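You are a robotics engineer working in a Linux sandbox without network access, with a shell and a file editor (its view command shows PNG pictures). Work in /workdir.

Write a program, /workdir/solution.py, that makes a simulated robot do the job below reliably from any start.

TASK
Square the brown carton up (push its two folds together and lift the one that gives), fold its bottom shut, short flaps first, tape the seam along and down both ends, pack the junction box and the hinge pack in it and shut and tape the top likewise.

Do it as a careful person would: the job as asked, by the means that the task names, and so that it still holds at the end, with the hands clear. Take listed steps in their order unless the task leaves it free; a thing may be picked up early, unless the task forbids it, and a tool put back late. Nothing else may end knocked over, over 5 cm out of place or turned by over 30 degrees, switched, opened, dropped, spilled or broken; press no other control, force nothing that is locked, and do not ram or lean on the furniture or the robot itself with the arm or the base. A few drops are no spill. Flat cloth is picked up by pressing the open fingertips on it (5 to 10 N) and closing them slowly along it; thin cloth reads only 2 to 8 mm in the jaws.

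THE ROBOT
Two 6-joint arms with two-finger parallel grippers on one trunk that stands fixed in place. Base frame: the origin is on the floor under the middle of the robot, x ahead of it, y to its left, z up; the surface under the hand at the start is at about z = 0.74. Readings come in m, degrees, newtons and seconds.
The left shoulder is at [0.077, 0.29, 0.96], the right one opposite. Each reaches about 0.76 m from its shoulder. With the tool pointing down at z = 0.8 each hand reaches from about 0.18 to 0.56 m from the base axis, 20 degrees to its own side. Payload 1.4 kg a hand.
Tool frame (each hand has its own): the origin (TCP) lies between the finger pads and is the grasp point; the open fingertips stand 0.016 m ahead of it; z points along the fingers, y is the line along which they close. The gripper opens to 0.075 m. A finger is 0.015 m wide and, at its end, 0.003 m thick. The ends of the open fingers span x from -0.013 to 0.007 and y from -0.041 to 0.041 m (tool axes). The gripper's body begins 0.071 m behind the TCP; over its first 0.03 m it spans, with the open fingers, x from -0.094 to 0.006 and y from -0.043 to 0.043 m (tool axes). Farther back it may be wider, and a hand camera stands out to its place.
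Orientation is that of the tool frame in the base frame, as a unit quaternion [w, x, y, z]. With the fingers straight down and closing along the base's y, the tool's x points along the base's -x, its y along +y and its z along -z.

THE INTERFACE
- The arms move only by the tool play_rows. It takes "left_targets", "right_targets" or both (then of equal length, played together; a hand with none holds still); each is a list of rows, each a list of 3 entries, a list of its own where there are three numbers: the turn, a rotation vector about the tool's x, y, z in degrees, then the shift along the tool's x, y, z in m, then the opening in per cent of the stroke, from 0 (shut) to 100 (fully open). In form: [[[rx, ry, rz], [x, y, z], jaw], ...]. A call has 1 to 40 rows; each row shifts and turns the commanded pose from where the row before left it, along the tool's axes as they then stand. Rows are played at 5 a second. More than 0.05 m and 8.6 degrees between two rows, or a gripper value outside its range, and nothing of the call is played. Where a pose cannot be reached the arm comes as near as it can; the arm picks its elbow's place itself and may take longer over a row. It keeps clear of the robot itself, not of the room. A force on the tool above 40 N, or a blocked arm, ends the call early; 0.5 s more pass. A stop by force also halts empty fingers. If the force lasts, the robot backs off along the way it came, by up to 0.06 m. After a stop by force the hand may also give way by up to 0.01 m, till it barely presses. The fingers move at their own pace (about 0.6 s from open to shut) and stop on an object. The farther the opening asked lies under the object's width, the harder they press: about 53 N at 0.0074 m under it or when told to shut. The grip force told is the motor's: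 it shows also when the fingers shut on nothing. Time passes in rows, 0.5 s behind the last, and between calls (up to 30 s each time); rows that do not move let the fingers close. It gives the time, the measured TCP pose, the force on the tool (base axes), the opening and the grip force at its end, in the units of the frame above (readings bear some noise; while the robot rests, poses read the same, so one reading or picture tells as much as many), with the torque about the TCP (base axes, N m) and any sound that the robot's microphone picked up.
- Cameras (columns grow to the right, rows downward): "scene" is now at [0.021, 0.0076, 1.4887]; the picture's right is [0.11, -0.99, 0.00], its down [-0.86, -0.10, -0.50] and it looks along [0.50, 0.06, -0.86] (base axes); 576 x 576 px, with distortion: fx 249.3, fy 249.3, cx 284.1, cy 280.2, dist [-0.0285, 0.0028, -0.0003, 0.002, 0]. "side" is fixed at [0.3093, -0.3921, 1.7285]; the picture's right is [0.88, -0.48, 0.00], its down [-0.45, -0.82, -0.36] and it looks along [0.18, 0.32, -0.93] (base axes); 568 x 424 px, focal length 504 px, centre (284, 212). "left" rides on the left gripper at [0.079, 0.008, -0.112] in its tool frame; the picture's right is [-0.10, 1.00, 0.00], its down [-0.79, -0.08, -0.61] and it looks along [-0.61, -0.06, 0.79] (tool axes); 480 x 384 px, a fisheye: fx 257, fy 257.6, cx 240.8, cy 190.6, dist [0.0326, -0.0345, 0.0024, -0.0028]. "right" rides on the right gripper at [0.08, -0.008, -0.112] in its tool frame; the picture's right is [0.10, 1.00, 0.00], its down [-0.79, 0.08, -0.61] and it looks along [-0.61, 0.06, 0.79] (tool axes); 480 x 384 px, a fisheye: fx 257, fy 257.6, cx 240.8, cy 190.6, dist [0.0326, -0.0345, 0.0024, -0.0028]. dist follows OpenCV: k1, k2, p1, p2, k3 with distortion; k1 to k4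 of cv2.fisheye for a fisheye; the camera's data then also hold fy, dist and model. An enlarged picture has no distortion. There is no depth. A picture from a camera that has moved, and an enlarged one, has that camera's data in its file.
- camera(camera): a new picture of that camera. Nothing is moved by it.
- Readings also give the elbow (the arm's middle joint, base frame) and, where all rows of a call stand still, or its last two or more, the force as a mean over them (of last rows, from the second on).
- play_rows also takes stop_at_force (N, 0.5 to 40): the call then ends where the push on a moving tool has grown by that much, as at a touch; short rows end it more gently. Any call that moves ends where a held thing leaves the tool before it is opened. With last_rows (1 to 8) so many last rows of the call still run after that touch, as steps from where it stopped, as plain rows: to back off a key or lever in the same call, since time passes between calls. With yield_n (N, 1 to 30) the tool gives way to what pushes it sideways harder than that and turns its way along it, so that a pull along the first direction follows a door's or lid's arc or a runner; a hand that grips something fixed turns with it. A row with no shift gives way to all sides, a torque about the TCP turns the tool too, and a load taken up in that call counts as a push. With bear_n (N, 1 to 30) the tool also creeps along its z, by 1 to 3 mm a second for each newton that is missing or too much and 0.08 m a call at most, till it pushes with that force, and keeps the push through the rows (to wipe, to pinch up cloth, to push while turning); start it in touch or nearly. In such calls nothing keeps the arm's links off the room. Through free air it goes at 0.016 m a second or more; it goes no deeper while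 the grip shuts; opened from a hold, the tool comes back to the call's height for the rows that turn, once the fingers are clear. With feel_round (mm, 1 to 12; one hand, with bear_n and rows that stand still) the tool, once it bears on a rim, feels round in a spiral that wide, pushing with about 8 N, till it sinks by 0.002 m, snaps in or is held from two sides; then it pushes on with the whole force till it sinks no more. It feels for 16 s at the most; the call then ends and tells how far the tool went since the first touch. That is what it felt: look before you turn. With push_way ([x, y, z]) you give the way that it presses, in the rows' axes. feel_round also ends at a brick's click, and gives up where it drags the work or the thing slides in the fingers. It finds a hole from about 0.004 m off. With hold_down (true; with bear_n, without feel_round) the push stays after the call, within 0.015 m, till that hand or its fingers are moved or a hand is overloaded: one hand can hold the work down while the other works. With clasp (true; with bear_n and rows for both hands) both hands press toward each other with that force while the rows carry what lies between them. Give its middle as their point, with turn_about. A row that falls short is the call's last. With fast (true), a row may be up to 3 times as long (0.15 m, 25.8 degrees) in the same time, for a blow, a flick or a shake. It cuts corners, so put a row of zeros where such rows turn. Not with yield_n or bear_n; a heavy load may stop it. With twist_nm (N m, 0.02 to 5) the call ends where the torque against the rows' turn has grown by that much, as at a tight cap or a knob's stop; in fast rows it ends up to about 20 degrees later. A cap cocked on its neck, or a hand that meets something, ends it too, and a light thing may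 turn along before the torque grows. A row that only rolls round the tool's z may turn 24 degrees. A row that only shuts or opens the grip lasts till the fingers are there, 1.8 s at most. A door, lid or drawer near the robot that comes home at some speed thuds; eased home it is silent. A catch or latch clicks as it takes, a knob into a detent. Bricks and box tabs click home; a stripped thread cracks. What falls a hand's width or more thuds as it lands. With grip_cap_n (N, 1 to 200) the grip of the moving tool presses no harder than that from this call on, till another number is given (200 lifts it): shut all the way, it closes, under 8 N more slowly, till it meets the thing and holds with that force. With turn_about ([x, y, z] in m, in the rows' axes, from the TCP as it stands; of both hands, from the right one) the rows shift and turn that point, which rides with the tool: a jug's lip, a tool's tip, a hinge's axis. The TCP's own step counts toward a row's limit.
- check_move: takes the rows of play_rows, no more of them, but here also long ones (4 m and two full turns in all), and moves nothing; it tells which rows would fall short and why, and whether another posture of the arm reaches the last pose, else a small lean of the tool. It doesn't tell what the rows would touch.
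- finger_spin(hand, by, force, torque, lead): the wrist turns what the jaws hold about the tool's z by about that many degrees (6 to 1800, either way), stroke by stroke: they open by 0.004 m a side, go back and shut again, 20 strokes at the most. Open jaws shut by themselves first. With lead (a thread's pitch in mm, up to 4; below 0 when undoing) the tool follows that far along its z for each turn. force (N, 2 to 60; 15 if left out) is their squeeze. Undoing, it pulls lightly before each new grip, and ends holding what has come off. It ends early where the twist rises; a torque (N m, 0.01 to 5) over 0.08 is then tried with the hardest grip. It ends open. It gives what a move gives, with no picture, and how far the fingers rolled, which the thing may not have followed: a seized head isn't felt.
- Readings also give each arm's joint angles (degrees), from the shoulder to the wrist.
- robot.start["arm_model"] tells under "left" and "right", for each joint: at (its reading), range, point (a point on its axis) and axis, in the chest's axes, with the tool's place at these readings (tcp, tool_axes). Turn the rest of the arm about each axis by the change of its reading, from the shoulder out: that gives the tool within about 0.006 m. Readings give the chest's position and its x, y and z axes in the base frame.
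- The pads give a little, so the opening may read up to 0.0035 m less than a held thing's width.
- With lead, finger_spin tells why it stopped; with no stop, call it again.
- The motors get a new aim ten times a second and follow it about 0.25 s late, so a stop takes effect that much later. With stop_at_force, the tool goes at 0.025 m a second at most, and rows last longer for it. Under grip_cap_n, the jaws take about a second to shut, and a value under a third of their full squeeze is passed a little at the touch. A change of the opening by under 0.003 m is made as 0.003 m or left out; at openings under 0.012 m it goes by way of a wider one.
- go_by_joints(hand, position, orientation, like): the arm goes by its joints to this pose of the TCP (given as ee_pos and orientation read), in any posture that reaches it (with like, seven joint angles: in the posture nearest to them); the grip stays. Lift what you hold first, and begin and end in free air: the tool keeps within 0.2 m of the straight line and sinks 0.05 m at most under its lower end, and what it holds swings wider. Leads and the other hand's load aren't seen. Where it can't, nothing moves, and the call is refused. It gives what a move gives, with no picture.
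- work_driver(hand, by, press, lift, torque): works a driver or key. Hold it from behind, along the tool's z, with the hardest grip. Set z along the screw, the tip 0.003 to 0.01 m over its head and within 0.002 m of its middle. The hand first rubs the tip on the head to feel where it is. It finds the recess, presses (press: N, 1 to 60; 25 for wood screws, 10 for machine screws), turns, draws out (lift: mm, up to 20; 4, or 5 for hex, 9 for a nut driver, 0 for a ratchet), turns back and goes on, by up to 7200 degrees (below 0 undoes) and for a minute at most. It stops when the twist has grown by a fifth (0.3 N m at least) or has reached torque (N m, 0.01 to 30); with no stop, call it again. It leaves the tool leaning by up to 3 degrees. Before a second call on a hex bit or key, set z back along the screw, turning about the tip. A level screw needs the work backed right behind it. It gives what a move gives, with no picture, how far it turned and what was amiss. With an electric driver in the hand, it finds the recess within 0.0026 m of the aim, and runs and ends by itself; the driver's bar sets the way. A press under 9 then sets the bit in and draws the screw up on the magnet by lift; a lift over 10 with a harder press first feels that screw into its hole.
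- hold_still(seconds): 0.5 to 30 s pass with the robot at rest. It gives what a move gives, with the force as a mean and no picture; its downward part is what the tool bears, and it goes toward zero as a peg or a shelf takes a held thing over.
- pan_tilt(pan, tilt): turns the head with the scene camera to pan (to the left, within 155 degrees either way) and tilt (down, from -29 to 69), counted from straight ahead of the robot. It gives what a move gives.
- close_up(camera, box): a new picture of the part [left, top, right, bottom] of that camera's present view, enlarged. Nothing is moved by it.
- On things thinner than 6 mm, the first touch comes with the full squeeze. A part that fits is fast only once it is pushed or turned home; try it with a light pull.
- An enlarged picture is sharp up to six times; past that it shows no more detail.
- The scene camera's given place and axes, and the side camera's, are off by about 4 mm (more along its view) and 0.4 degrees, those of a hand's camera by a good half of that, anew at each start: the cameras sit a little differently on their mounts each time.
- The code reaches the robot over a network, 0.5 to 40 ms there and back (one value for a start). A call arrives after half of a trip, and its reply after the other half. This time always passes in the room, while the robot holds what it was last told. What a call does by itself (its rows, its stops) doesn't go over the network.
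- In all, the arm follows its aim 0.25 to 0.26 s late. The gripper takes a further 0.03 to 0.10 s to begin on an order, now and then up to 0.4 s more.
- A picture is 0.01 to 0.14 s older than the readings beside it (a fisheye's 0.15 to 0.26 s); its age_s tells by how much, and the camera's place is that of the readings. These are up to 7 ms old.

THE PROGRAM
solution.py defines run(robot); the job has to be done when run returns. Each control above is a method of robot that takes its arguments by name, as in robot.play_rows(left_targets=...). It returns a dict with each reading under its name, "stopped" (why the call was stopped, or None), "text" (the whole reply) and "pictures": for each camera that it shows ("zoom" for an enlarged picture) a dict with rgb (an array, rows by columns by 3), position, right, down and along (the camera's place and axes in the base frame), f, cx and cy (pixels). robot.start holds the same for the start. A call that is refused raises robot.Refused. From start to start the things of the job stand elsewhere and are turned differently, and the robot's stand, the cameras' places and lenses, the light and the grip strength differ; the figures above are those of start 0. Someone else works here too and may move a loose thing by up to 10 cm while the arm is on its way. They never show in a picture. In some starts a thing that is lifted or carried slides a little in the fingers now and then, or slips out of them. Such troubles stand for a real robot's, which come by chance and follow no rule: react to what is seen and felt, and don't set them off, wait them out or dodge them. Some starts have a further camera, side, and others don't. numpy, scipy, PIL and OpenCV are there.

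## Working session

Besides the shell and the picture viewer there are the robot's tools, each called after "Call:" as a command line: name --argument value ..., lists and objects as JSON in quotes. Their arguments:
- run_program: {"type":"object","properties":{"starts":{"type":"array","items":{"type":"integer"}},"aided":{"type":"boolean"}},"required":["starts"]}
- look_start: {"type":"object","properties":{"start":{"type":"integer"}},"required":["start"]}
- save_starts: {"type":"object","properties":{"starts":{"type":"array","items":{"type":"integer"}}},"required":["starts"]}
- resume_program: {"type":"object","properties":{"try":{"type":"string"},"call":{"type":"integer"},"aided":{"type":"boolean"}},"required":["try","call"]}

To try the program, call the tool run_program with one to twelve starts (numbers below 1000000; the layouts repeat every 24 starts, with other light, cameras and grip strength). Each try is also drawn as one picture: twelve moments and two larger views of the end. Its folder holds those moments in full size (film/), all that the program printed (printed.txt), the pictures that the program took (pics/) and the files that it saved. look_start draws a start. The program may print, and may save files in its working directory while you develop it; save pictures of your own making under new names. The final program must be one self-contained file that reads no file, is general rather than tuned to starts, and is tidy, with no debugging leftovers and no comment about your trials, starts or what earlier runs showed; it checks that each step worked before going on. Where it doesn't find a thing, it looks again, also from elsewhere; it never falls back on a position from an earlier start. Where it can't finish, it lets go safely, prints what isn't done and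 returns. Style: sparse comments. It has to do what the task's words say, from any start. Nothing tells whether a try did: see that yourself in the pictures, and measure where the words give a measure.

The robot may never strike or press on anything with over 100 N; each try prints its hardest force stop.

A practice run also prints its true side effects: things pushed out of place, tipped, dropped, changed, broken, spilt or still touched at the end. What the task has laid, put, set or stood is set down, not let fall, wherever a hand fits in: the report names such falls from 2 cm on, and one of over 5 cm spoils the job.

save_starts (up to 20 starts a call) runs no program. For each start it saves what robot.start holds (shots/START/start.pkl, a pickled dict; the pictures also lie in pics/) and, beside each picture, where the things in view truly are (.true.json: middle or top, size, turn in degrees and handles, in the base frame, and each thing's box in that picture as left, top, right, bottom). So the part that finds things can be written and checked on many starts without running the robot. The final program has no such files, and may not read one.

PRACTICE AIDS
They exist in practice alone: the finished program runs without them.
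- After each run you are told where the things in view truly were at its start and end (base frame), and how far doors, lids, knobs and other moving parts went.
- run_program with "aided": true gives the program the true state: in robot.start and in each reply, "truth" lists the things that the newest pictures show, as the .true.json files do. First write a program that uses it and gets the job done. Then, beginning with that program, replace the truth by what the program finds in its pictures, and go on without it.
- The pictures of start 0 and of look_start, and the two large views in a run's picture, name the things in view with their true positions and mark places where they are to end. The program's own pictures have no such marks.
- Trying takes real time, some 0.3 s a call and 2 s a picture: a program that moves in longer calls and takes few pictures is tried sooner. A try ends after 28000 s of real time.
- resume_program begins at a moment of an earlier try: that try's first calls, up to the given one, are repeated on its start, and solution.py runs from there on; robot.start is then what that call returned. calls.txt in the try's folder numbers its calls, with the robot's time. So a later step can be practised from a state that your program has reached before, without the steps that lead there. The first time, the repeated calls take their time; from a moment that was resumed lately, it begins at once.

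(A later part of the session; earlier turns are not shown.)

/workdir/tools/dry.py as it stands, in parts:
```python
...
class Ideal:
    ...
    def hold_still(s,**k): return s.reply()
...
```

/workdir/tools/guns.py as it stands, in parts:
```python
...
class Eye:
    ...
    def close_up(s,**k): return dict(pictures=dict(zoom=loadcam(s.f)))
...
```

View /workdir/v/a.png

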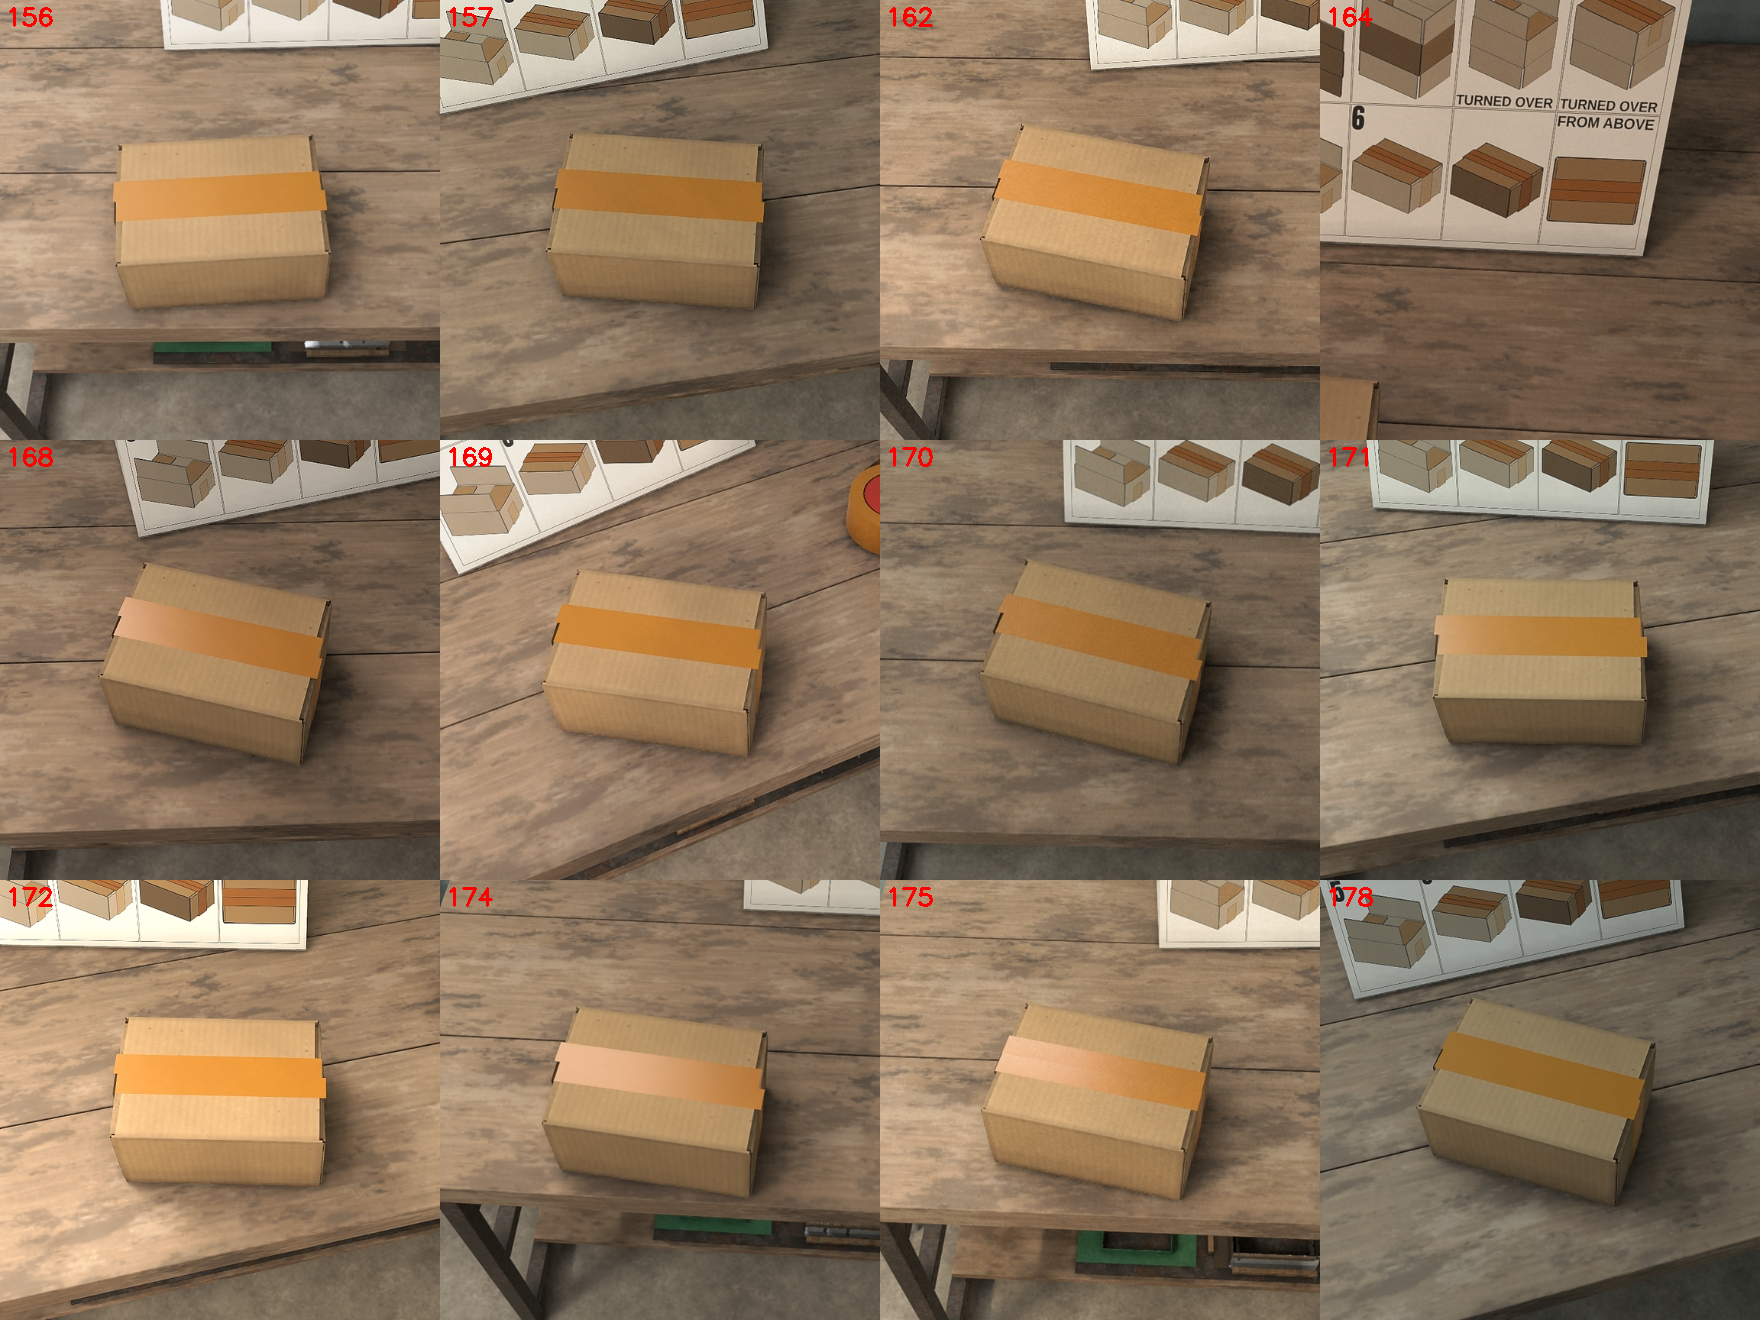

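View /workdir/runs/136_start164/film.png

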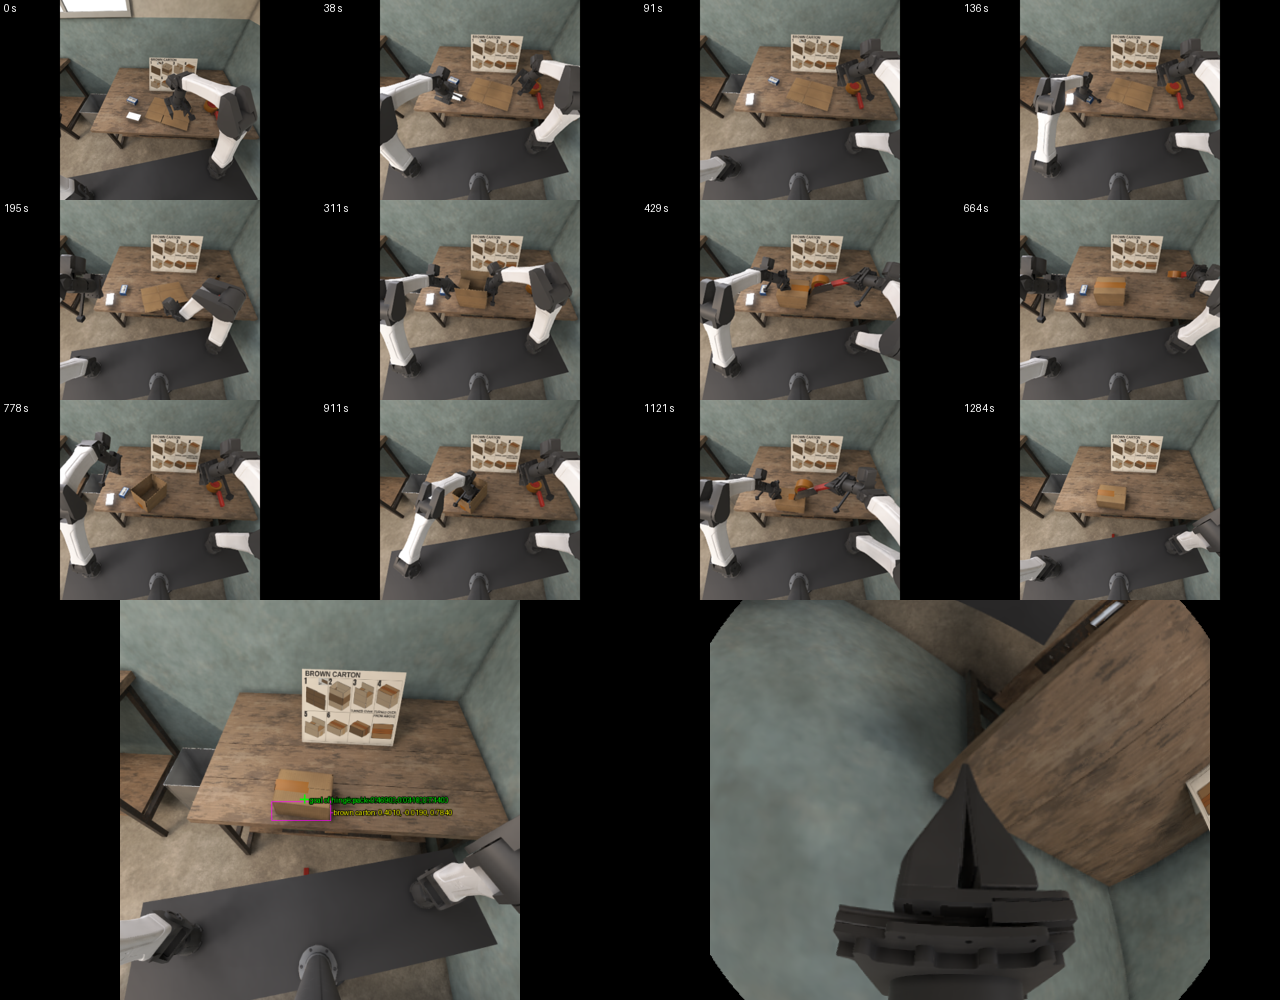

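```bash
cd /workdir && cat src/tape.py
```

```text
FLEX, GUN_GRIP = 0.09, vec(-0.018, 0, -0.005)
GUN_HULL = np.array([p + corner * half for p, half in GUN_PARTS for corner in CUBE])
GUN_LAYS = (0, 0), (180, 0), (-20, 70), (20, -70)


def reared(t):
    return pose(NOSE, rot(Y, 52 * t)) @ pose(-NOSE)


def gun_way(G):
    """The hand's poses as the gun, loosely held, is reared on its nose, and where the gun then is in the hand."""
    yaw = heading(G[:3, 0])
    level = pose(G[:3, 3], rot(Z, yaw))
    gun = lambda t: level @ reared(t) @ inv(level) @ G
    if G[2, 2] < 0:
        way = [pose(at(gun(t / 2), GUN_GRIP), down(yaw + 180, 27, yaw)) for t in np.linspace(0, 1, 18)]
        return way, inv(way[-1]) @ gun(0.5)
    first = max(range(0, 45, 5), key=lambda lean: min(ik("right", pose(at(G, GUN_GRIP + Z * h), down(yaw, lean)))[1] for h in (0, 0.08)) - lean / 4)
    way = [pose(at(gun(t), GUN_GRIP), down(yaw, first + (75 - first) * t)) for t in np.linspace(0, 1, 18)]
    return way, inv(way[-1]) @ gun(1)


class Taper(Closer):
    """Works the tape gun."""

    H = None

    def take_gun(self):
        bot = self.bot
        self.travel(self.around(*self.carton), right=PARK["right"])
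        G = self.gun()
        self.travel(self.around(*self.carton), dict(right=80), right=shifted(gun_way(G)[0][0], Z * 0.05))
        cam = self.glance("right")
        butt = np.minimum(HANDLE, (-0.01, 1, 1))
        _, x = climb(lambda x: covered(cam, [at(G, butt + (*x, 0))], 2 * cam["red"] - 1) + 1e4 * -x[0], np.zeros(2), 0.008)
        self.astray = G[:3, :2] @ x; print("astray", (x * 1000).round())
        if cv2.mean(cam["red"], cover(cam, [at(G, butt) + self.astray]))[0] < 0.6 or np.linalg.norm(x) > 0.03:
            raise Stopped("the gun has been moved")
        way, H = gun_way(shifted(G, self.astray)); print("gun", ik("right", np.array(way))[1].min().round())
        self.grip_handle(way[0], 15)
        bot.load["right"] = 2.2, ORIGIN
        for part, cap in ((way[:3], 15), (way[3:11], 5.5), (way[11:], 13)):
            bot.play(right=part, grip_cap_n=cap)
        cam = self.glance("right")
        share = cv2.mean(cam["red"], cover(cam, [at(bot.hand("right") @ H, CUBE * (0.012, 0.005, 0.01) + X * 0.035)]))[0]; print("swung", round(share, 2))
        if share < 0.5:
            self.lower_gun(way)
            raise Stopped("the gun has not swung round")
        bot.grip("right", 0, grip_cap_n=200)
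        self.H, bot.load["right"], bot.cargo["right"] = H, (3.3, at(H, GUN_MIDDLE)), at(H, GUN_HULL)
        bot.go("right", shifted(way[-1], Z * 0.025)); gst(bot, "lifted")

    def lay_gun(self):
        way, _ = gun_way(shifted(self.gun_place, self.astray))
        self.carry_gun(shifted(way[-1], Z * 0.025))
        self.bot.go("right", way[-1], speed=0.03, rest=1); gst(self.bot, "nose")
        self.lower_gun(way)
        self.G = self.gun_place

    def tape(self, K):
        """Draws tape from the seam's middle to its right end and down that end."""
        bot, U, V, fix, bias = self.bot, K[:3, 0], K[:3, 2], np.zeros(3), np.zeros(3)
        place = lambda u, h: tip(at(K, (u, HEIGHT + h, 0)) + fix - bias, R, ROLLER) @ inv(self.H)
        for skew in range(-5, 11, 3):
            R = rot(Z, heading(-U) + skew) @ rot(Y, 35) @ rot(X, 90)
            if np.linalg.norm(at(place(0.13, -0.055), hull(0)[0]) - BASE["right"], axis=1).min() > 0.09:  # the hand's camera clears the shoulder
                break
        print("skew", skew)

        def lead(u, h, way=ORIGIN, force=0.0, veer=0.0, left=None):
            roller = at(self.H, ROLLER)
            T = pressing("right", shifted(place(u, h), V * veer), way * force, roller)
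            bot.play(left=left, right=bot.line("right", T, speed=0.06))
            error = at(bot.hand("right") + FLEX * (place(u, h) - T), roller) + bias - at(K, (u, HEIGHT + h, 0))
            seen = self.find_roller(K, u, R[:, 2]) if way[2] and u < 0.09 else None
            if seen is not None:
                news = (seen - at(K, (u, HEIGHT, 0)) - error) * (1, 1, 0) * (0.7 if veer else 1)
                bias[:], error = bias + news, error + news * bool(veer) / 2; print(f"<{news @ U * 1000:.0f},{news @ V * 1000:.0f}>", end="")
            elif way[2] and u < 0 and not veer:
                raise Stopped("the roller is not over the seam")
            fix[:] = np.clip(fix - 0.45 * (error - way * (error @ way)), -0.04, 0.04); gs(bot, error @ K[:3, :3] * 1000)
            return error[2]

        low = self.z + 0.04 - K[2, 3] - HEIGHT
        self.carry_gun(place(0.165, low)); gst(bot, "beside")
        bot.go("right", place(0.14, 0.04), place(-0.015, 0.04), rest=1); gst(bot, "over")
        lead(-0.01, 0.02)
        lead(-0.01, 0.012, -Z, 2)
        bot.go("right", place(-0.015, 0.018))
        lead(-0.015, 0.012, -Z, 3, -0.005)
        bias[2] = -np.median([lead(u, 0.012, -Z, 7, -0.01) for u in np.linspace(-0.015, 0.094, 9)])
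        lead(0.095, 0.012, -Z)
        lead(0.126, 0.012, left=bot.line("left", pressing("left", self.lid_hold(shifted(K, -Z * bias[2]), 0, u=-0.025), -Z * 19)))
        rips = bot.rips
        for _ in range(3):
            lead(0.126, -0.024)
            lead(0.12, -0.024)
            steps = [(-0.024, force) for force in (0, 1.5, 3, 4.5)] + [(-depth, 5) for depth in (0.018, 0.012, 0.01, 0.02, 0.03, 0.04, 0.048, 0.055)]
            if all(h + lead(0.116, h, -U, force) < -0.001 for h, force in steps) and bot.rips > rips + 1:
                break
            bot.go("right", place(0.13, -0.02), place(0.126, 0.012))
        lead(0.116, -0.056, -U)
        bot.go("right", place(0.135, -0.05), place(0.165, low)); print("tab", bot.rips - rips)
        return bot.rips > rips + 1

    def recover(self):
        for _ in range(3):
            if self.H is not None and self.bot.opening("right") > 0.012:
                with suppress(Stopped):
                    self.bot.go("right", shifted(self.bot.hand("right"), Z * 0.06))
                    self.lay_gun()
        self.H = None
        super().recover()

    def tape_half(self):
        done = False
        for _ in tries(5, "the tape does not take"):
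            self.shut()
            with self.guarded():
                self.take_gun()
                done |= self.tape(self.carton[0])
                self.lay_gun()
                self.lift_off()
            self.see()
            if self.G is not self.gun_place:
                self.restore_gun()
                self.see()
            if self.taped(0.005, 0.09) > 0.85 and done:
                return

    def seal(self):
        self.tape_half()
        self.turn(self.spot, 180, 1.5)
        self.tape_half()

    def lower_gun(self, way):
        bot = self.bot
        self.H, bot.load["right"], bot.cargo["right"] = None, (1.0, ORIGIN), np.zeros((0, 3))
        bot.grip("right", 0, grip_cap_n=20)
        bot.play(right=way[::-1], rest=1); gst(bot, "laid")
        bot.load["right"] = 0.0, TIP
        bot.grip("right", 70, grip_cap_n=200)
        back = way[0] @ pose(-Z * 0.05 * abs(way[0][2, 1]))
        bot.go("right", back, shifted(back, Z * 0.08))

    def find_roller(self, K, u, axle):
        """Where the roller stands on the lid, by its black round end; None if that does not show."""
        cam = self.zoom(at(K, (u, HEIGHT, 0.01)), 0.2); gd(self, cam, K, u)
        across, along = np.mgrid[-55:56, -45:46]
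        lid = at(K, np.dstack([along, 0 * along, across + 12]) / 1000 + (u, HEIGHT, 0))
        radius, quarter = np.hypot(across, along), (along <= 0) & (across >= 0)
        outside, inside = (quarter & (abs(radius - r) < 1.6) for r in (14.5, 10.5))
        match = cv2.filter2D(np.log(sample(cam, lid)[0][..., 0] + 10.0), -1, outside / outside.sum() - inside / inside.sum(), borderType=cv2.BORDER_REPLICATE)
        ray = lid.reshape(-1, 3)[match.argmax()] - cam["position"]; self.match = match.max()
        return cam["position"] + ray * (1 + 0.012 / ray[2]) + axle * 0.0215 if match.max() > 0.45 else None

    def grip_handle(self, T, force, width=0.022):
        self.bot.go("right", T, speed=0.05)
        self.bot.grip("right", 0, grip_cap_n=force); st("handle", "right")
        if not -0.007 < self.bot.opening("right") - width < 0.01:
            raise Stopped("the handle is not in the hand")

    def shift_gun(self, G):
        """Carries the gun toward its place or, if it can only be laid on its back, to where it can be turned over."""
        bot, solids = self.bot, [*self.around(*self.carton, but="gun"), (TRUNK[0], TRUNK[1] + (0.02, 0.05, 0.05))]
        _, grip, place = max((self.gun_berth(G, *rolls, solids) for rolls in GUN_LAYS), key=lambda one: one[0])
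        start, end, H, on_edge = G @ grip, place @ grip, inv(grip), abs(grip[2, 1]); print("shift", _.round(2), grip[:3, 2].round(2), place[:3, 3], heading(place[:3, 0]).round())
        self.travel(self.around(*self.carton), dict(right=80 + 19 * on_edge), right=start @ pose(-Z * 0.055))
        cam = self.glance("right")
        aside = max(np.arange(-0.02, 0.021, 0.002), key=lambda d: covered(cam, [at(G, HANDLE) + d * start[:3, 1]], cam["red"]) - 5e3 * abs(d)); print("aside", round(aside * 1000))
        start = start @ pose(Y * aside)
        self.grip_handle(start, 200, 0.022 + 0.012 * on_edge)
        bot.load["right"], bot.cargo["right"] = (3.3, at(H, GUN_MIDDLE)), at(H, GUN_HULL)
        bot.go("right", shifted(start, Z * 0.025), speed=0.05); gst(bot, "up")
        self.carry_gun(shifted(end, Z * 0.025)); gst(bot, "there")
        self.lower_gun([end, shifted(end, Z * 0.012)])

    def restore_gun(self):
        """Brings a gun that has slipped back to its place, right side up."""
        for _ in tries(9, "the tape gun cannot be put back"):
            self.travel(self.around(*self.carton), right=PARK["right"])
            G = self.gun(); print("restore", G[:3, 3], Rotation.from_matrix(G[:3, :3]).as_euler("ZYX", True).round())
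            if abs(at(G - self.gun_place, GUN_SKIN)).max() < 0.04:
                return
            with self.guarded():
                if G[2, 2] < -0.97 and ease("right", np.array(gun_way(G)[0]), self.around(*self.carton, but="gun")[1:], 0.06).min() > 0.2:
                    self.take_gun()
                    self.lay_gun()
                else:
                    self.shift_gun(G)

    def carry_gun(self, T):
        """Moves the gun low over the bench."""
        bot, path = self.bot, self.route("right", T, self.around(*self.carton, but="gun")[1:], 0)
        bot.play(right=[shifted(P, Z * max(0, self.z + 0.016 - at(P, bot.cargo["right"])[:, 2].min())) for P in path], rest=1)

    def gun_berth(self, G, roll, twist, solids):
        """The best grip on the handle and place for laying the gun down at this roll, the hand rolled by twist, and their score."""
        posture, spots = resting([0, 0, 0, 0, roll], 0), grid(self.z)[120:440:24, 40:560:32].reshape(-1, 3)
        places = np.array([pose(p, rot(Z, turn)) for p in spots for turn in range(0, 360, 20)]) @ posture
        if roll < 90:
            places[0] = pose((*self.gun_place[:2, 3], self.z), self.gun_place[:3, :3]) @ posture
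            worth = 1 - abs(twist) / 400 - np.linalg.norm(places - places[0], axis=(1, 2)) / (1 + abs(twist) / 20)
        else:
            worth = np.min([ease("right", places @ inv(posture) @ T, solids[1:], 0.06) for T in gun_way(posture)[0][::17]], 0).clip(max=0.7)
        points = carried(places, GUN_HULL)
        x, y, _ = np.moveaxis(at(inv(self.bench), points), -1, 0)
        worth += 20 * np.min([x - 0.02, y + 1.1, distance(points, solids[1:]) - 0.03, 0 * x], (0, 2)) - np.linalg.norm(places - G, axis=(1, 2)) / 10
        holds = [pose(X * along, rot(X, twist - roll)) @ pose(Z * (0.003 if twist else -0.003)) for along in (0.025, 0)]
        grips = np.array([hold @ pose(R=down(flip, lean)) for hold in holds for flip in (0, 180) for lean in range(-30, 61, 10)])
        head = [(pose(p), vec(*half)) for p, half in GUN_PARTS[1:]]
        serve = lambda P: np.min([room(grips, head, 0.06), *(ease("right", shifted(P, Z * h) @ grips, solids, 0.06) for h in (0, 0.05))], 0)
        best = np.argsort(-worth)[:200 if twist else 40]
        score = 3 * np.minimum([serve(places[n]) for n in best], serve(G).clip(max=0.5)) + worth[best, None] + grips[:, 0, 3]
        n, grip = np.unravel_index(score.argmax(), score.shape); print("berth", roll, score.max().round(2), serve(G)[grip].round(2), serve(places[best[n]])[grip].round(2), best[n], grip)
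        return score.max(), grips[grip], places[best[n]]
```

```bash
cd /workdir && cat > solution.py <<'E'
import cv2, numpy as np
def run(robot):
    print(robot.start["text"][:1500])
    print(robot.start.get("truth"))
    for i in range(2):
        r = robot.close_up(camera="scene", box=[150, 130, 550, 530])
        print([(t.get("name"), t.get("middle")) for t in r["truth"] if "gun" in str(t)])
        robot.hold_still(seconds=0.5)
E
cat src/bot.py
```

```text
SIDES = ("left", "right")


def friction(q):
    weight = 0.92 * np.sin(q[1]) + 0.58 * np.cos(q[1] + q[2] - FORE_BEND) + 0.15 * np.cos(q[1:4].sum())
    return np.radians([0.28, 0.21 + abs(weight), 0.85, 1.0, 0.8, 0.8])


class Halt(Exception):
    """The job cannot go on."""


class Stopped(Halt):
    """A move was cut short."""


def nearest(side, T):
    """T, or where a joint's limit forbids it, the fingertips in their place and the hand turned as little as may be."""
    q, margin = ik(side, T)
    if margin > 0.5:
        return T
    miss = lambda P: np.r_[at(P - T, TIP), 0.03 * logm(P[:3, :3] @ T[:3, :3].T)]
    bounds = LOW + SLIP[side] + 0.01, HIGH + SLIP[side] - 0.01
    fit = least_squares(lambda q: miss(fk(side, q)), np.clip(q, *bounds), bounds=bounds); margin < -5 and print(f"!{side[0]}{margin:.0f}", end=" ")
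    if np.linalg.norm(fit.fun) > 0.015:
        raise Stopped("out of reach")
    return fk(side, fit.x)


class Bot:
    def __init__(self, robot):
        self.robot = robot
        self.last = robot.start
        self.errors = {s: np.zeros(18) for s in SIDES}
        self.cmd = {s: self.hand(s) for s in SIDES}
        self.sent = {s: self.read(s) for s in SIDES}
        self.drag = {s: np.zeros(6) for s in SIDES}
        self.jaw = {s: 100.0 for s in SIDES}
        self.load = {s: (0.0, TIP) for s in SIDES}
        self.cargo = {s: np.zeros((0, 3)) for s in SIDES}
        self.rips = 0

    def read(self, side):
        w, x, y, z = self.last[side + "_orientation"]
        return pose(self.last[side + "_ee_pos"], Rotation.from_quat([x, y, z, w]).as_matrix())

    def hand(self, side):
        return truer(side, ik(side, self.read(side))[0], self.errors[side])

    def opening(self, side):
        return self.last[side + "_opening"]

    def force(self, side):
        return vec(*self.last.get(side + "_mean force", self.last[side + "_force"]))

    def line(self, side, *goals, speed=0.12, spin=35, start=None):
        path, A = [], self.cmd[side] if start is None else start
        for B in goals:
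            n = int(np.ceil(max(np.linalg.norm(B[:3, 3] - A[:3, 3]) / (0.2 * speed),
                                np.degrees(np.linalg.norm(logm(A[:3, :3].T @ B[:3, :3]))) / (0.2 * spin), 1)))
            path += [blend(A, B, (i + 1) / n) for i in range(n)]
            A = B
        return path

    def swing(self, side, B, start=None):
        A = self.cmd[side] if start is None else start
        ends = ik(side, A)[0], ik(side, B)[0]
        path = np.array([fk(side, q) for q in np.linspace(*ends, 9)])
        steps = np.diff(path, axis=0)
        n = int(8 * max(np.linalg.norm(steps[:, :3, 3], axis=1).max() / 0.04, np.linalg.norm(steps[:, :3, :3], axis=(1, 2)).max() / 0.18))
        return [fk(side, q) for q in np.linspace(*ends, n + 2)[1:-1]] + [B]

    def play(self, left=None, right=None, jaws=None, rest=0, **options):
        """Follows the paths, leading each joint by its friction."""
        paths = {s: [nearest(s, T) for T in p] for s, p in zip(SIDES, (left, right)) if p is not None}
        for s, value in (jaws or {}).items():
            self.jaw[s] = float(value)
            paths.setdefault(s, [self.cmd[s]])
        state = {s: (self.cmd[s], self.sent[s], self.drag[s]) for s in paths}
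        rows = []
        for i in range(max(map(len, paths.values())) + rest):
            new, parts = {}, 1
            for s, (aim, sent, drag) in state.items():
                T = paths[s][min(i, len(paths[s]) - 1)]
                q = joints(s, T, self.errors[s])
                drag = np.clip(drag + (q - joints(s, aim, self.errors[s])) / 0.003, -1, 1)
                sag = levers(s, q, self.load[s][1])[:, 2] * self.load[s][0] / STIFF
                new[s] = T, fk(s, np.clip(q + sag + friction(q) * drag, LOW + 0.01, HIGH - 0.01)), drag
                D = inv(sent) @ new[s][1]
                parts = max(parts, int(np.linalg.norm(D[:3, 3]) / 0.049) + 1, int(np.linalg.norm(logm(D[:3, :3])) / 0.148) + 1)
            rows += [{s: (blend(state[s][0], new[s][0], k / parts), blend(state[s][1], new[s][1], k / parts), new[s][2]) for s in paths}
                     for k in range(1, parts + 1)]
            state = new
        for first in range(0, len(rows), 40):
            chunk, args = rows[first:first + 40], {}
            for s in paths:
                sent = [self.sent[s]] + [row[s][1] for row in chunk]
                steps = [inv(P) @ Q for P, Q in zip(sent, sent[1:])]
                args[s + "_targets"] = [[np.degrees(logm(D[:3, :3])).tolist(), D[:3, 3].tolist(), self.jaw[s]] for D in steps]
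            self.last = self.robot.play_rows(**args, **options)
            short = {s: v for s in paths for k, v in self.last.items() if s in k and "out of reach" in k}
            self.rips += len(re.findall(r"\brip", self.last["text"]))
            for s in paths:
                self.cmd[s], self.sent[s], self.drag[s] = chunk[-1][s]
            self.after()
            why = self.last["stopped"]; (why or short) and print("!! stopped", str(why or short)[:120])
            if short and (first + 40 < len(rows) or max(map(float, re.findall(r"short by ([\d.]+) m", str(short))), default=1) > 0.015):
                why = why or "out of reach"
            for s in SIDES if why else short:
                self.reaim(s)
            if why:
                raise Stopped(why)

    def reaim(self, side):
        """A stop leaves the arm's aim unknown; this makes it the measured pose."""
        self.cmd[side], self.sent[side], self.drag[side] = self.hand(side), self.read(side), np.zeros(6)
        position, orientation, like = (list(map(float, self.last[side + key])) for key in ("_ee_pos", "_orientation", "_joint angles"))
        with suppress(self.robot.Refused):
            self.last = self.robot.go_by_joints(hand=side, position=position, orientation=orientation, like=like); self.after()

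    def after(self):
        pass

    def go(self, side, *goals, jaw=None, speed=0.12, spin=35, **options):
        self.play(**{side: self.line(side, *goals, speed=speed, spin=spin)}, jaws=None if jaw is None else {side: jaw}, **options)

    def grip(self, side, jaw, **options):
        self.play(jaws={side: jaw}, rest=2, **options)

    def settle(self, rounds=2, **goals):
        for _ in range(rounds):
            self.play(**{s: self.line(s, shifted(self.cmd[s], at(T, TIP) - at(self.hand(s), TIP))) for s, T in goals.items()}, rest=1)
```

Call:
resume_program --try "136_start164" --call 695 --aided true

```text
start 164: the program ran to its end; ended at 1252 s after 4 calls; force stops 0; side effects: tape gun on the floor; carton back top is still touched; carton front top is still touched; picture: runs/137_start164/film.png
truly, at the start (base frame, m): brown carton middle [0.548, -0.132, 0.738], turned -121.0 degrees; junction box middle [0.504, 0.087, 0.758], turned 63.0 degrees; brown carton inside top [0.514, -0.112, 0.81], turned -121.0 degrees; hinge pack middle [0.679, 0.094, 0.754], turned -127.0 degrees; brown carton back bottom flap middle [0.407, -0.211, 0.747], turned to 0.0 degrees (shut 90.0, open 0.0); brown carton right bottom flap middle [0.395, -0.239, 0.741], turned to -0.0 degrees (shut 90.0, open 0.0); brown carton back wall middle [0.477, -0.252, 0.747], turned to 178.0 degrees (shut 90.0, open 0.0); brown carton front bottom flap middle [0.478, -0.091, 0.738], turned to 0.0 degrees (shut 90.0, open 0.0); brown carton left bottom flap middle [0.496, -0.067, 0.745], turned to 0.0 degrees (shut 90.0, open 0.0); brown carton back top flap middle [0.547, -0.294, 0.747], turned to 0.0 degrees (shut 90.0, open 0.0); brown carton left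 wall middle [0.563, -0.106, 0.745], turned to 2.0 degrees (shut 90.0, open 0.0); brown carton front top flap middle [0.618, -0.173, 0.738], turned to 0.0 degrees (shut 90.0, open 0.0); brown carton left top flap middle [0.63, -0.145, 0.745], turned to 0.0 degrees (shut 90.0, open 0.0); red tape gun middle [0.451, -0.544, 0.766], turned -14.0 degrees
truly, at the end (base frame, m): brown carton middle [0.401, -0.019, 0.784], turned 72.0 degrees; junction box middle [0.422, -0.064, 0.765], turned -110.0 degrees; brown carton inside top [0.469, -0.041, 0.744], turned 72.0 degrees; hinge pack middle [0.493, -0.094, 0.761], turned -107.0 degrees; brown carton right top flap middle [0.491, 0.024, 0.826], turned to 90.1 degrees (shut 90.0, open 0.0); brown carton right wall middle [0.501, 0.058, 0.784], turned to 88.1 degrees (shut 90.0, open 0.0); brown carton front top flap middle [0.435, -0.03, 0.829], turned to 90.3 degrees (shut 90.0, open 0.0); brown carton back top flap middle [0.505, -0.048, 0.829], turned to 90.3 degrees (shut 90.0, open 0.0); brown carton right bottom flap middle [0.491, 0.024, 0.742], turned to 89.7 degrees (shut 90.0, open 0.0); brown carton back wall middle [0.539, -0.058, 0.784], turned to 91.9 degrees (shut 90.0, open 0.0); brown carton front bottom flap middle [0.435, -0.03, 0.738], turned to 90.0 degrees (shut 90.0, open 0.0); brown carton back bottom flap middle [0.505, -0.048, 0.738], turned to 90.0 degrees (shut 90.0, open 0.0); brown carton left top flap middle [0.449, -0.101, 0.826], turned to 90.0 degrees (shut 90.0, open 0.0); brown carton left bottom flap middle [0.449, -0.101, 0.742], turned to 89.7 degrees (shut 90.0, open 0.0); brown carton left wall middle [0.439, -0.136, 0.784], turned to 88.1 degrees (shut 90.0, open 0.0)
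truly, parts that move: brown carton back bottom flap turns from 90 (shut) to 0 (open) degrees: 0 at the start, -24.7 to 90.4 on the way, 90 at the end; brown carton right bottom flap turns from 90 (shut) to 0 (open) degrees: -0 at the start, -0.1 to 152.2 on the way, 89.7 at the end; brown carton back wall turns from 90 (shut) to 0 (open) degrees: 178 at the start, 45 to 178 on the way, 91.9 at the end; brown carton front bottom flap turns from 90 (shut) to 0 (open) degrees: 0 at the start, -0.3 to 90.4 on the way, 90 at the end; brown carton left bottom flap turns from 90 (shut) to 0 (open) degrees: 0 at the start, 0 to 105.9 on the way, 89.7 at the end; brown carton back top flap turns from 90 (shut) to 0 (open) degrees: 0 at the start, -13.2 to 90.3 on the way, 90.3 at the end; brown carton left wall turns from 90 (shut) to 0 (open) degrees: 2 at the start, 2 to 135 on the way, 88.1 at the end; brown carton front top flap turns from 90 (shut) to 0 (open) degrees: 0 at the start, -3.5 to 90.4 on the way, 90.3 at the end
, 'centre': [0.401, -0.019, 0.784], 'size': [0.2, 0.091, 0.004], 'yaw': 72.0, 'tilt': 90, 'foot_top_z': [0.738, 0.83]}, {'name': 'junction box', 'centre': [0.422, -0.064, 0.765], 'size': [0.102, 0.054, 0.042], 'yaw': -110.0, 'tilt': 0, 'foot_top_z': [0.743, 0.786]}, {'name': 'brown carton inside', 'top': [0.469, -0.041, 0.744], 'size': [0.188, 0.128], 'yaw': 72.0}, {'name': 'hinge pack', 'centre': [0.493, -0.094, 0.761], 'size': [0.085, 0.05, 0.034], 'yaw': -107.0, 'tilt': 0, 'foot_top_z': [0.743, 0.778]}, {'name': 'brown carton front top flap', 'centre': [0.435, -0.03, 0.829], 'handles': [[0.461, -0.038, 0.829]], 'moves': 'turns', 'axis': [0.31, 0.95, 0.0], 'pivot': [0.401, -0.019, 0.83], 'now': 90.3, 'shut_open': [90.0, 0.0]}, {'name': 'brown carton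 back top flap', 'centre': [0.505, -0.048, 0.829], 'handles': [[0.479, -0.039, 0.829]], 'moves': 'turns', 'axis': [-0.31, -0.95, 0.0], 'pivot': [0.539, -0.058, 0.83], 'now': 90.3, 'shut_open': [90.0, 0.0]}, {'name': 'brown carton right bottom flap', 'centre': [0.491, 0.024, 0.742], 'handles': [[0.462, 0.004, 0.742]], 'moves': 'turns', 'axis': [-0.96, 0.27, 0.0], 'pivot': [0.501, 0.058, 0.742], 'now': 89.7, 'shut_open': [90.0, 0.0]}, {'name': 'brown carton back wall', 'centre': [0.539, -0.058, 0.784], 'moves': 'turns', 'axis': [0.0, 0.0, -1.0], 'pivot': [0.567, 0.037, 0.784], 'now': 91.9, 'shut_open': [90.0, 0.0]}, {'name': 'brown carton front bottom flap', 'centre': [0.435, -0.03, 0.738], 'handles': [[0.451, -0.069, 0.738]], 'moves': 'turns', 'axis': [-0.31, -0.95, 0.0], 'pivot': [0.401, -0.019, 0.738], 'now': 90.0, 'shut_open': [90.0, 0.0]}, {'name': 'brown carton back bottom flap', 'centre': [0.505, -0.048, 0.738], 'handles': [[0.489, -0.008, 0.738]], 'moves': 'turns', 'axis': [0.31, 0.95, 0.0], 'pivot': [0.539, -0.058, 0.738], 'now': 90.0, 'shut_open': [90.0, 0.0]}, {'name': 'brown carton left top flap', 'centre': [0.449, -0.101, 0.826], 'handles': [[0.456, -0.075, 0.826]], 'moves': 'turns', 'axis': [-0.96, 0.27, 0.0], 'pivot': [0.439, -0.136, 0.826], 'now': 90.0, 'shut_open': [90.0, 0.0]}, {'name': 'brown carton left bottom flap', 'centre': [0.449, -0.101, 0.742], 'handles': [[0.477, -0.081, 0.742]], 'moves': 'turns', 'axis': [0.96, -0.27, 0.0], 'pivot': [0.439, -0.136, 0.742], 'now': 89.7, 'shut_open': [90.0, 0.0]}, {'name': 'brown carton left wall', 'centre': [0.439, -0.136, 0.784], 'moves': 'turns', 'axis': [0.0, 0.0, -1.0], 'pivot': [0.507, -0.153, 0.784], 'now': 88.1, 'shut_open': [90.0, 0.0]}]
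[]
[]
```

```bash
cd /workdir && cp final_136.py solution.py && head -c 1600 runs/137_start164/printed.txt; echo; grep -o "{'name': 'red tape gun'[^}]*}" runs/137_start164/printed.txt; ls runs/137_start164/pics runs/137_start164/film; for d in runs/136_*; do echo $d $(grep go_by $d/calls.txt | awk '{print $1}' | tr '\n' ' '); done
```

```text
clock: 1249.3
left_ee_pos: [0.4853, 0.0355, 0.8473]
left_orientation: [0.33, 0.627, 0.642, -0.293]
left_force: [0.2, 0.5, 2.0]
left_torque: [-0.01, 0.05, 0.07]
left_opening: 0.0414
left_finger_force: 0.1
left_joint angles: [21.1, 39.0, 0.0, 92.2, 20.0, 44.2, -55.2]
left_elbow: [0.234, 0.233, 1.1651]
right_ee_pos: [0.3501, -0.3568, 0.9653]
right_orientation: [0.339, 0.338, 0.771, 0.42]
right_force: [1.0, 0.3, -0.1]
right_torque: [-0.01, 0.01, 0.0]
right_opening: 0.0
right_finger_force: 40.8
right_joint angles: [-42.0, -10.3, 0.0, 141.4, 11.6, 31.8, 26.7]
right_elbow: [0.04, -0.2819, 1.22]
right joints allow a turn about the tool's z of: [90.0, -150.0]
chest position: [0.0, -0.0001, 0.9599]
chest axes: [[1.0, 0.0, 0.0], [0.0, 1.0, 0.0], [0.0, 0.0, 1.0]]
head pan, tilt: [-9.9, 58.1]
stopped in row 11 (right hand): the held thing left the tool; the commanded pose is now the measured one
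[{'name': 'brown carton', 'centre': [0.401, -0.019, 0.784], 'size': [0.2, 0.091, 0.004], 'yaw': 72.0, 'tilt': 90, 'foot_top_z': [0.738, 0.83]}, {'name': 'junction box', 'centre': [0.422, -0.064, 0.765], 'size': [0.102, 0.054, 0.042], 'yaw': -110.0, 'tilt': 0, 'foot_top_z': [0.743, 0.786]}, {'name': 'brown carton inside', 'top': [0.469, -0.041, 0.744], 'size': [0.188, 0.128], 'yaw': 72.0}, {'name': 'hinge pack', 'centre': [0.493, -0.094, 0.761], 'size': [0.085, 0.05, 0.034], 'yaw': -107.0, 'tilt': 0, 'foot_top_z': [0.743, 0.778]}, {'name': 'brown carton front top flap', 'centre': [0.435, -0.03, 0.829], 'handles': [[0.461, -0.038, 0.829]], 'moves': 'turns', 'axis': [0.31, 0.95, 0.0], 'pivot': [0.4
runs/137_start164/film:
00_0s.png
01_44s.png
02_97s.png
03_144s.png
04_206s.png
05_294s.png
06_455s.png
07_630s.png
08_778s.png
09_911s.png
10_1121s.png
11_1252s.png

runs/137_start164/pics:
755_zoom.json
755_zoom.png
758_zoom.json
758_zoom.png
runs/136_start156 245 246
runs/136_start157
runs/136_start162
runs/136_start164 276 277 362 363 436 437 457 458 696 697
runs/136_start168 587 588
runs/136_start169
runs/136_start170
runs/136_start171
runs/136_start172
runs/136_start174
runs/136_start175
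runs/136_start178 347 348 510 511
```

```bash
cd /workdir && python3 - <<'E'
import glob,re
for d in sorted(glob.glob('runs/13[06]_*')):
    L=[l.split() for l in open(d+'/calls.txt') if l[0].isdigit()]
    for i,l in enumerate(L):
        if l[3]=='go_by_joints' and L[i-1][3]!='go_by_joints':
            print(d[5:],l[0],' '.join(f"{L[k][3][:4]}:{float(L[k][1])-float(L[k-1][1]):.1f}" for k in range(i-9,i+3)))
E
grep -h -B1 "left the tool" runs/1[12]*/out.txt runs/135*/out.txt | grep -v "^--" | cut -c1-90 | paste - - | awk '{print substr($0,1,200)}' | head -70
```

```text
130_start122 52 clos:0.5 play:4.4 clos:0.0 play:5.6 came:0.0 play:1.4 play:2.7 play:1.1 play:2.2 go_b:0.7 go_b:0.7 play:0.7
130_start122 400 clos:0.4 play:1.6 clos:0.0 clos:0.4 play:5.1 came:0.0 play:1.4 play:2.5 play:1.7 go_b:0.7 go_b:0.7 play:1.1
130_start122 604 play:3.7 play:1.1 play:2.2 play:1.9 came:0.0 play:1.2 play:0.9 play:3.6 play:3.5 go_b:0.7 go_b:0.7 play:0.8
130_start124 174 play:1.8 play:3.7 play:1.1 play:2.2 play:1.9 came:0.0 play:1.2 play:1.0 play:2.6 go_b:0.7 go_b:0.7 play:0.8
130_start124 291 clos:0.0 play:5.7 clos:0.0 play:4.4 came:0.0 play:1.8 play:3.7 play:1.2 play:2.5 go_b:0.7 go_b:0.7 play:0.8
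130_start127 73 play:1.7 play:4.8 clos:0.0 play:6.5 came:0.0 play:1.4 play:2.9 play:1.2 play:1.7 go_b:0.7 go_b:0.8 play:0.7
130_start127 88 play:3.6 play:2.9 clos:0.0 play:6.7 came:0.0 play:1.4 play:2.9 play:1.1 play:3.0 go_b:0.8 go_b:0.7 play:0.7
130_start127 134 play:1.7 play:1.6 play:1.3 play:2.5 play:3.7 play:1.7 play:2.5 play:1.5 play:2.1 go_b:0.7 go_b:0.7 play:0.8
130_start128 87 play:1.3 play:1.1 play:1.4 play:0.9 play:3.4 clos:0.0 clos:1.0 play:4.9 play:1.4 go_b:0.7 go_b:0.7 play:0.7
130_start128 150 play:6.6 play:2.2 play:2.1 play:1.5 play:0.9 play:1.0 play:0.9 play:0.9 play:1.5 go_b:0.7 play:1.5 go_b:0.7
130_start128 152 play:2.1 play:1.5 play:0.9 play:1.0 play:0.9 play:0.9 play:1.5 go_b:0.7 play:1.5 go_b:0.7 play:1.1 play:1.9
130_start131 114 play:0.9 play:0.9 play:1.0 play:1.9 play:1.5 play:1.3 play:2.2 play:3.6 play:1.1 go_b:0.7 go_b:0.7 play:0.7
136_start156 245 play:0.8 play:0.7 play:0.8 play:0.7 play:0.8 play:0.7 play:1.2 play:1.5 play:3.2 go_b:0.8 go_b:0.7 play:0.8
136_start164 276 play:5.6 clos:0.0 play:3.2 came:0.1 play:1.8 play:3.7 play:1.2 play:2.2 play:2.7 go_b:0.7 go_b:0.8 play:0.7
136_start164 362 play:0.7 play:0.8 play:0.7 play:0.8 play:0.8 play:0.7 play:1.3 play:1.5 play:2.6 go_b:0.7 go_b:0.8 play:0.7
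136_start164 436 play:3.6 clos:0.0 clos:0.5 play:5.7 came:0.0 play:1.5 play:2.8 play:1.1 play:2.9 go_b:0.7 go_b:0.8 play:0.7
136_start164 457 play:1.5 clos:0.0 clos:0.5 play:5.9 came:0.1 play:1.4 play:2.9 play:1.2 play:3.5 go_b:0.8 go_b:0.7 play:0.8
136_start164 696 play:1.8 play:3.8 play:1.1 play:2.2 play:2.0 came:0.1 play:1.2 play:0.9 play:3.3 go_b:0.8 go_b:0.7 play:0.8
136_start168 587 play:0.7 play:0.7 play:0.7 play:0.7 play:0.7 play:0.8 play:1.1 play:1.1 play:3.4 go_b:0.7 go_b:0.8 play:0.7
136_start178 347 play:3.6 clos:0.0 clos:0.4 play:5.0 came:0.0 play:1.4 play:2.7 play:1.1 play:3.8 go_b:0.8 go_b:0.7 play:0.7
136_start178 510 play:0.7 play:0.7 play:0.7 play:0.8 play:0.7 play:0.7 play:1.1 play:1.1 play:3.7 go_b:0.8 go_b:0.7 play:0.7
401 down L-5,5,-26 F-9,5,6 o53	!! stopped stopped in row 4 (left hand): the held thing left the tool; the commanded pose 
273 lifted K 534 -35 -103 roller 588 -33 -322 hat 88 87 51 F 1 1 -5 	*thud, thud !! stopped stopped in row 10 (right hand): the held thing left the tool; the c
82 taken L-258,-148,-76 F0,0,2 o50	!! stopped stopped in row 5 (left hand): the held thing left the tool; the commanded pose 
301 handle R580,118,47 F0,0,2 o22	!! stopped stopped in row 8 (right hand): the held thing left the tool; the commanded pose
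(3 13 6 | 6 -15 4)<10,0>(5 12 4 | 5 -7 5)*rip <-1,2>(-11 11 -1 | 4 -6 -2)<2,2>(-15 11 -3 |	!! stopped stopped in row 3 (right hand): the held thing left the tool; the commanded pose
*thud !! stopped stopped in row 3 (right hand): the held thing left the tool; the commande	HALT stopped in row 3 (right hand): the held thing left the tool; the commanded pose is no
388 handle R-619,111,-39 F-3,3,2 o22	!! stopped stopped in row 8 (right hand): the held thing left the tool; the commanded pose
HALT stopped in row 8 (right hand): the held thing left the tool; the commanded pose is no	49 taken K482,-344,809 ypr-92,0,0 a2 f0,0,0,0,0,0,0,0 L-273,-36,-67 F-2,2,1 o53
!! stopped stopped in row 14 (left hand): the held thing left the tool; the commanded pose	328 lifted K 514 -64 -109 roller 658 -109 -325 hat 69 87 52 F 0 0 -6 
!! stopped stopped in row 10 (right hand): the held thing left the tool; the commanded pos	49 taken K531,-355,819 ypr-92,0,0 a2 f0,0,0,0,0,0,0,0 L-269,-37,-59 F-2,1,1 o53
!! stopped stopped in row 4 (left hand): the held thing left the tool; the commanded pose 	(4 12 -1 | 6 -13 9)<7,-13>(4 10 -6 | 3 -4 7)*rip <-1,1>(-14 12 -1 | 0 -3 -4)<-0,3>(-14 11 
*snap !! stopped stopped in row 12 (right hand): the held thing left the tool; the command	383 down L-17,11,-31 F-6,1,7 o54
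!! stopped stopped in row 2 (left hand): the held thing left the tool; the commanded pose 	390 down L-15,6,-30 F-5,1,7 o53
!! stopped stopped in row 4 (left hand): the held thing left the tool; the commanded pose 	389 down L-14,7,-33 F-5,2,6 o53
!! stopped stopped in row 4 (left hand): the held thing left the tool; the commanded pose 	267 beside K 506 -35 -103 roller 127 -152 -14 hat 70 37 90 F 0 0 0 
*thud !! stopped stopped in row 13 (right hand): the held thing left the tool; the command	456 handle R544,-48,-53 F0,0,2 o22
!! stopped stopped in row 7 (right hand): the held thing left the tool; the commanded pose	529 handle R-570,-44,68 F0,0,2 o22
!! stopped stopped in row 7 (right hand): the held thing left the tool; the commanded pose	418 down L-17,4,-33 F-7,4,4 o53
!! stopped stopped in row 3 (left hand): the held thing left the tool; the commanded pose 	424 down L-18,11,-21 F-6,1,6 o53
!! stopped stopped in row 4 (left hand): the held thing left the tool; the commanded pose 	(3 18 21 | 4 -11 7)<12,12>(6 13 19 | 4 -7 7)*rip <-3,-2>(-21 12 -5 | -3 -2 -3)<-2,2>(-19 1
!! stopped stopped in row 10 (right hand): the held thing left the tool; the commanded pos	(1 12 7 | 6 -11 4)<6,1>(0 11 5 | 3 -3 5)*rip <-1,1>(-15 12 0 | 1 -2 -1)<-1,2>(-16 12 -2 | 
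!! stopped stopped in row 10 (right hand): the held thing left the tool; the commanded pos	!! recover the hand does not get astride 
!! stopped stopped in row 1 (right hand): the held thing left the tool; the commanded pose	!! recover the hand does not get astride 
!! stopped stopped in row 4 (right hand): the held thing left the tool; the commanded pose	!! recover the hand does not get astride 
!! stopped stopped in row 3 (right hand): the held thing left the tool; the commanded pose	!! recover the hand does not get astride 
!! stopped stopped in row 2 (right hand): the held thing left the tool; the commanded pose	!! recover the hand does not get astride 
!! stopped stopped in row 4 (right hand): the held thing left the tool; the commanded pose	!! recover the hand does not get astride 
!! stopped stopped in row 4 (right hand): the held thing left the tool; the commanded pose	skew -5
!! stopped stopped in row 13 (right hand): the held thing left the tool; the commanded pos	286 beside K 484 -31 -104 roller 156 -147 -58 hat 75 42 64 F 0 -2 0 
*thud !! stopped stopped in row 15 (right hand): the held thing left the tool; the command	425 taken L-98,-47,-212 F-1,0,1 o50
*thud !! stopped stopped in row 8 (left hand): the held thing left the tool; the commanded	182 handle R255,107,146 F-2,0,2 o22
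!! stopped stopped in row 8 (right hand): the held thing left the tool; the commanded pose	457 handle R543,-50,-58 F0,0,2 o22
!! stopped stopped in row 8 (right hand): the held thing left the tool; the commanded pose	stopped (right hand): the held thing left the tool; the commanded pose is now the measured
70 taken L-367,29,-68 F-1,0,1 o50	!! stopped stopped in row 1 (left hand): the held thing left the tool; the commanded pose 
skew -5	!! stopped stopped in row 10 (right hand): the held thing left the tool; the commanded pos
464 taken L-248,-21,-211 F0,0,1 o42	*thud !! stopped stopped in row 11 (left hand): the held thing left the tool; the commande
94 moved 2/2 K440,-101,826 ypr-92,2,-8 a2 f0,0,-21,0,2,0,-2,-2	!! stopped stopped in row 5 (right hand): the held thing left the tool; the commanded pose
253 handle R-475,117,-34 F0,0,1 o22	!! stopped stopped in row 7 (right hand): the held thing left the tool; the commanded pose
594 handle R-475,-49,44 F-1,0,1 o22	!! stopped stopped in row 6 (right hand): the held thing left the tool; the commanded pose
278 beside K 506 -32 -97 roller 130 -151 -4 hat 76 37 90 F 1 -2 -2 	!! stopped stopped in row 14 (right hand): the held thing left the tool; the commanded pos
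298 up K 506 -30 -97 roller 352 -129 -3 hat 90 131 92 F -1 0 -7 	!! stopped stopped in row 12 (right hand): the held thing left the tool; the commanded pos
110 lifted K513,-114,834 ypr-86,-1,-14 a48 R28,-108,48 F1,-2,-3 o2	!! stopped stopped in row 8 (right hand): the held thing left the tool; the commanded pose
373 taken L-112,-49,-196 F-1,0,1 o50	!! stopped stopped in row 5 (left hand): the held thing left the tool; the commanded pose 
```

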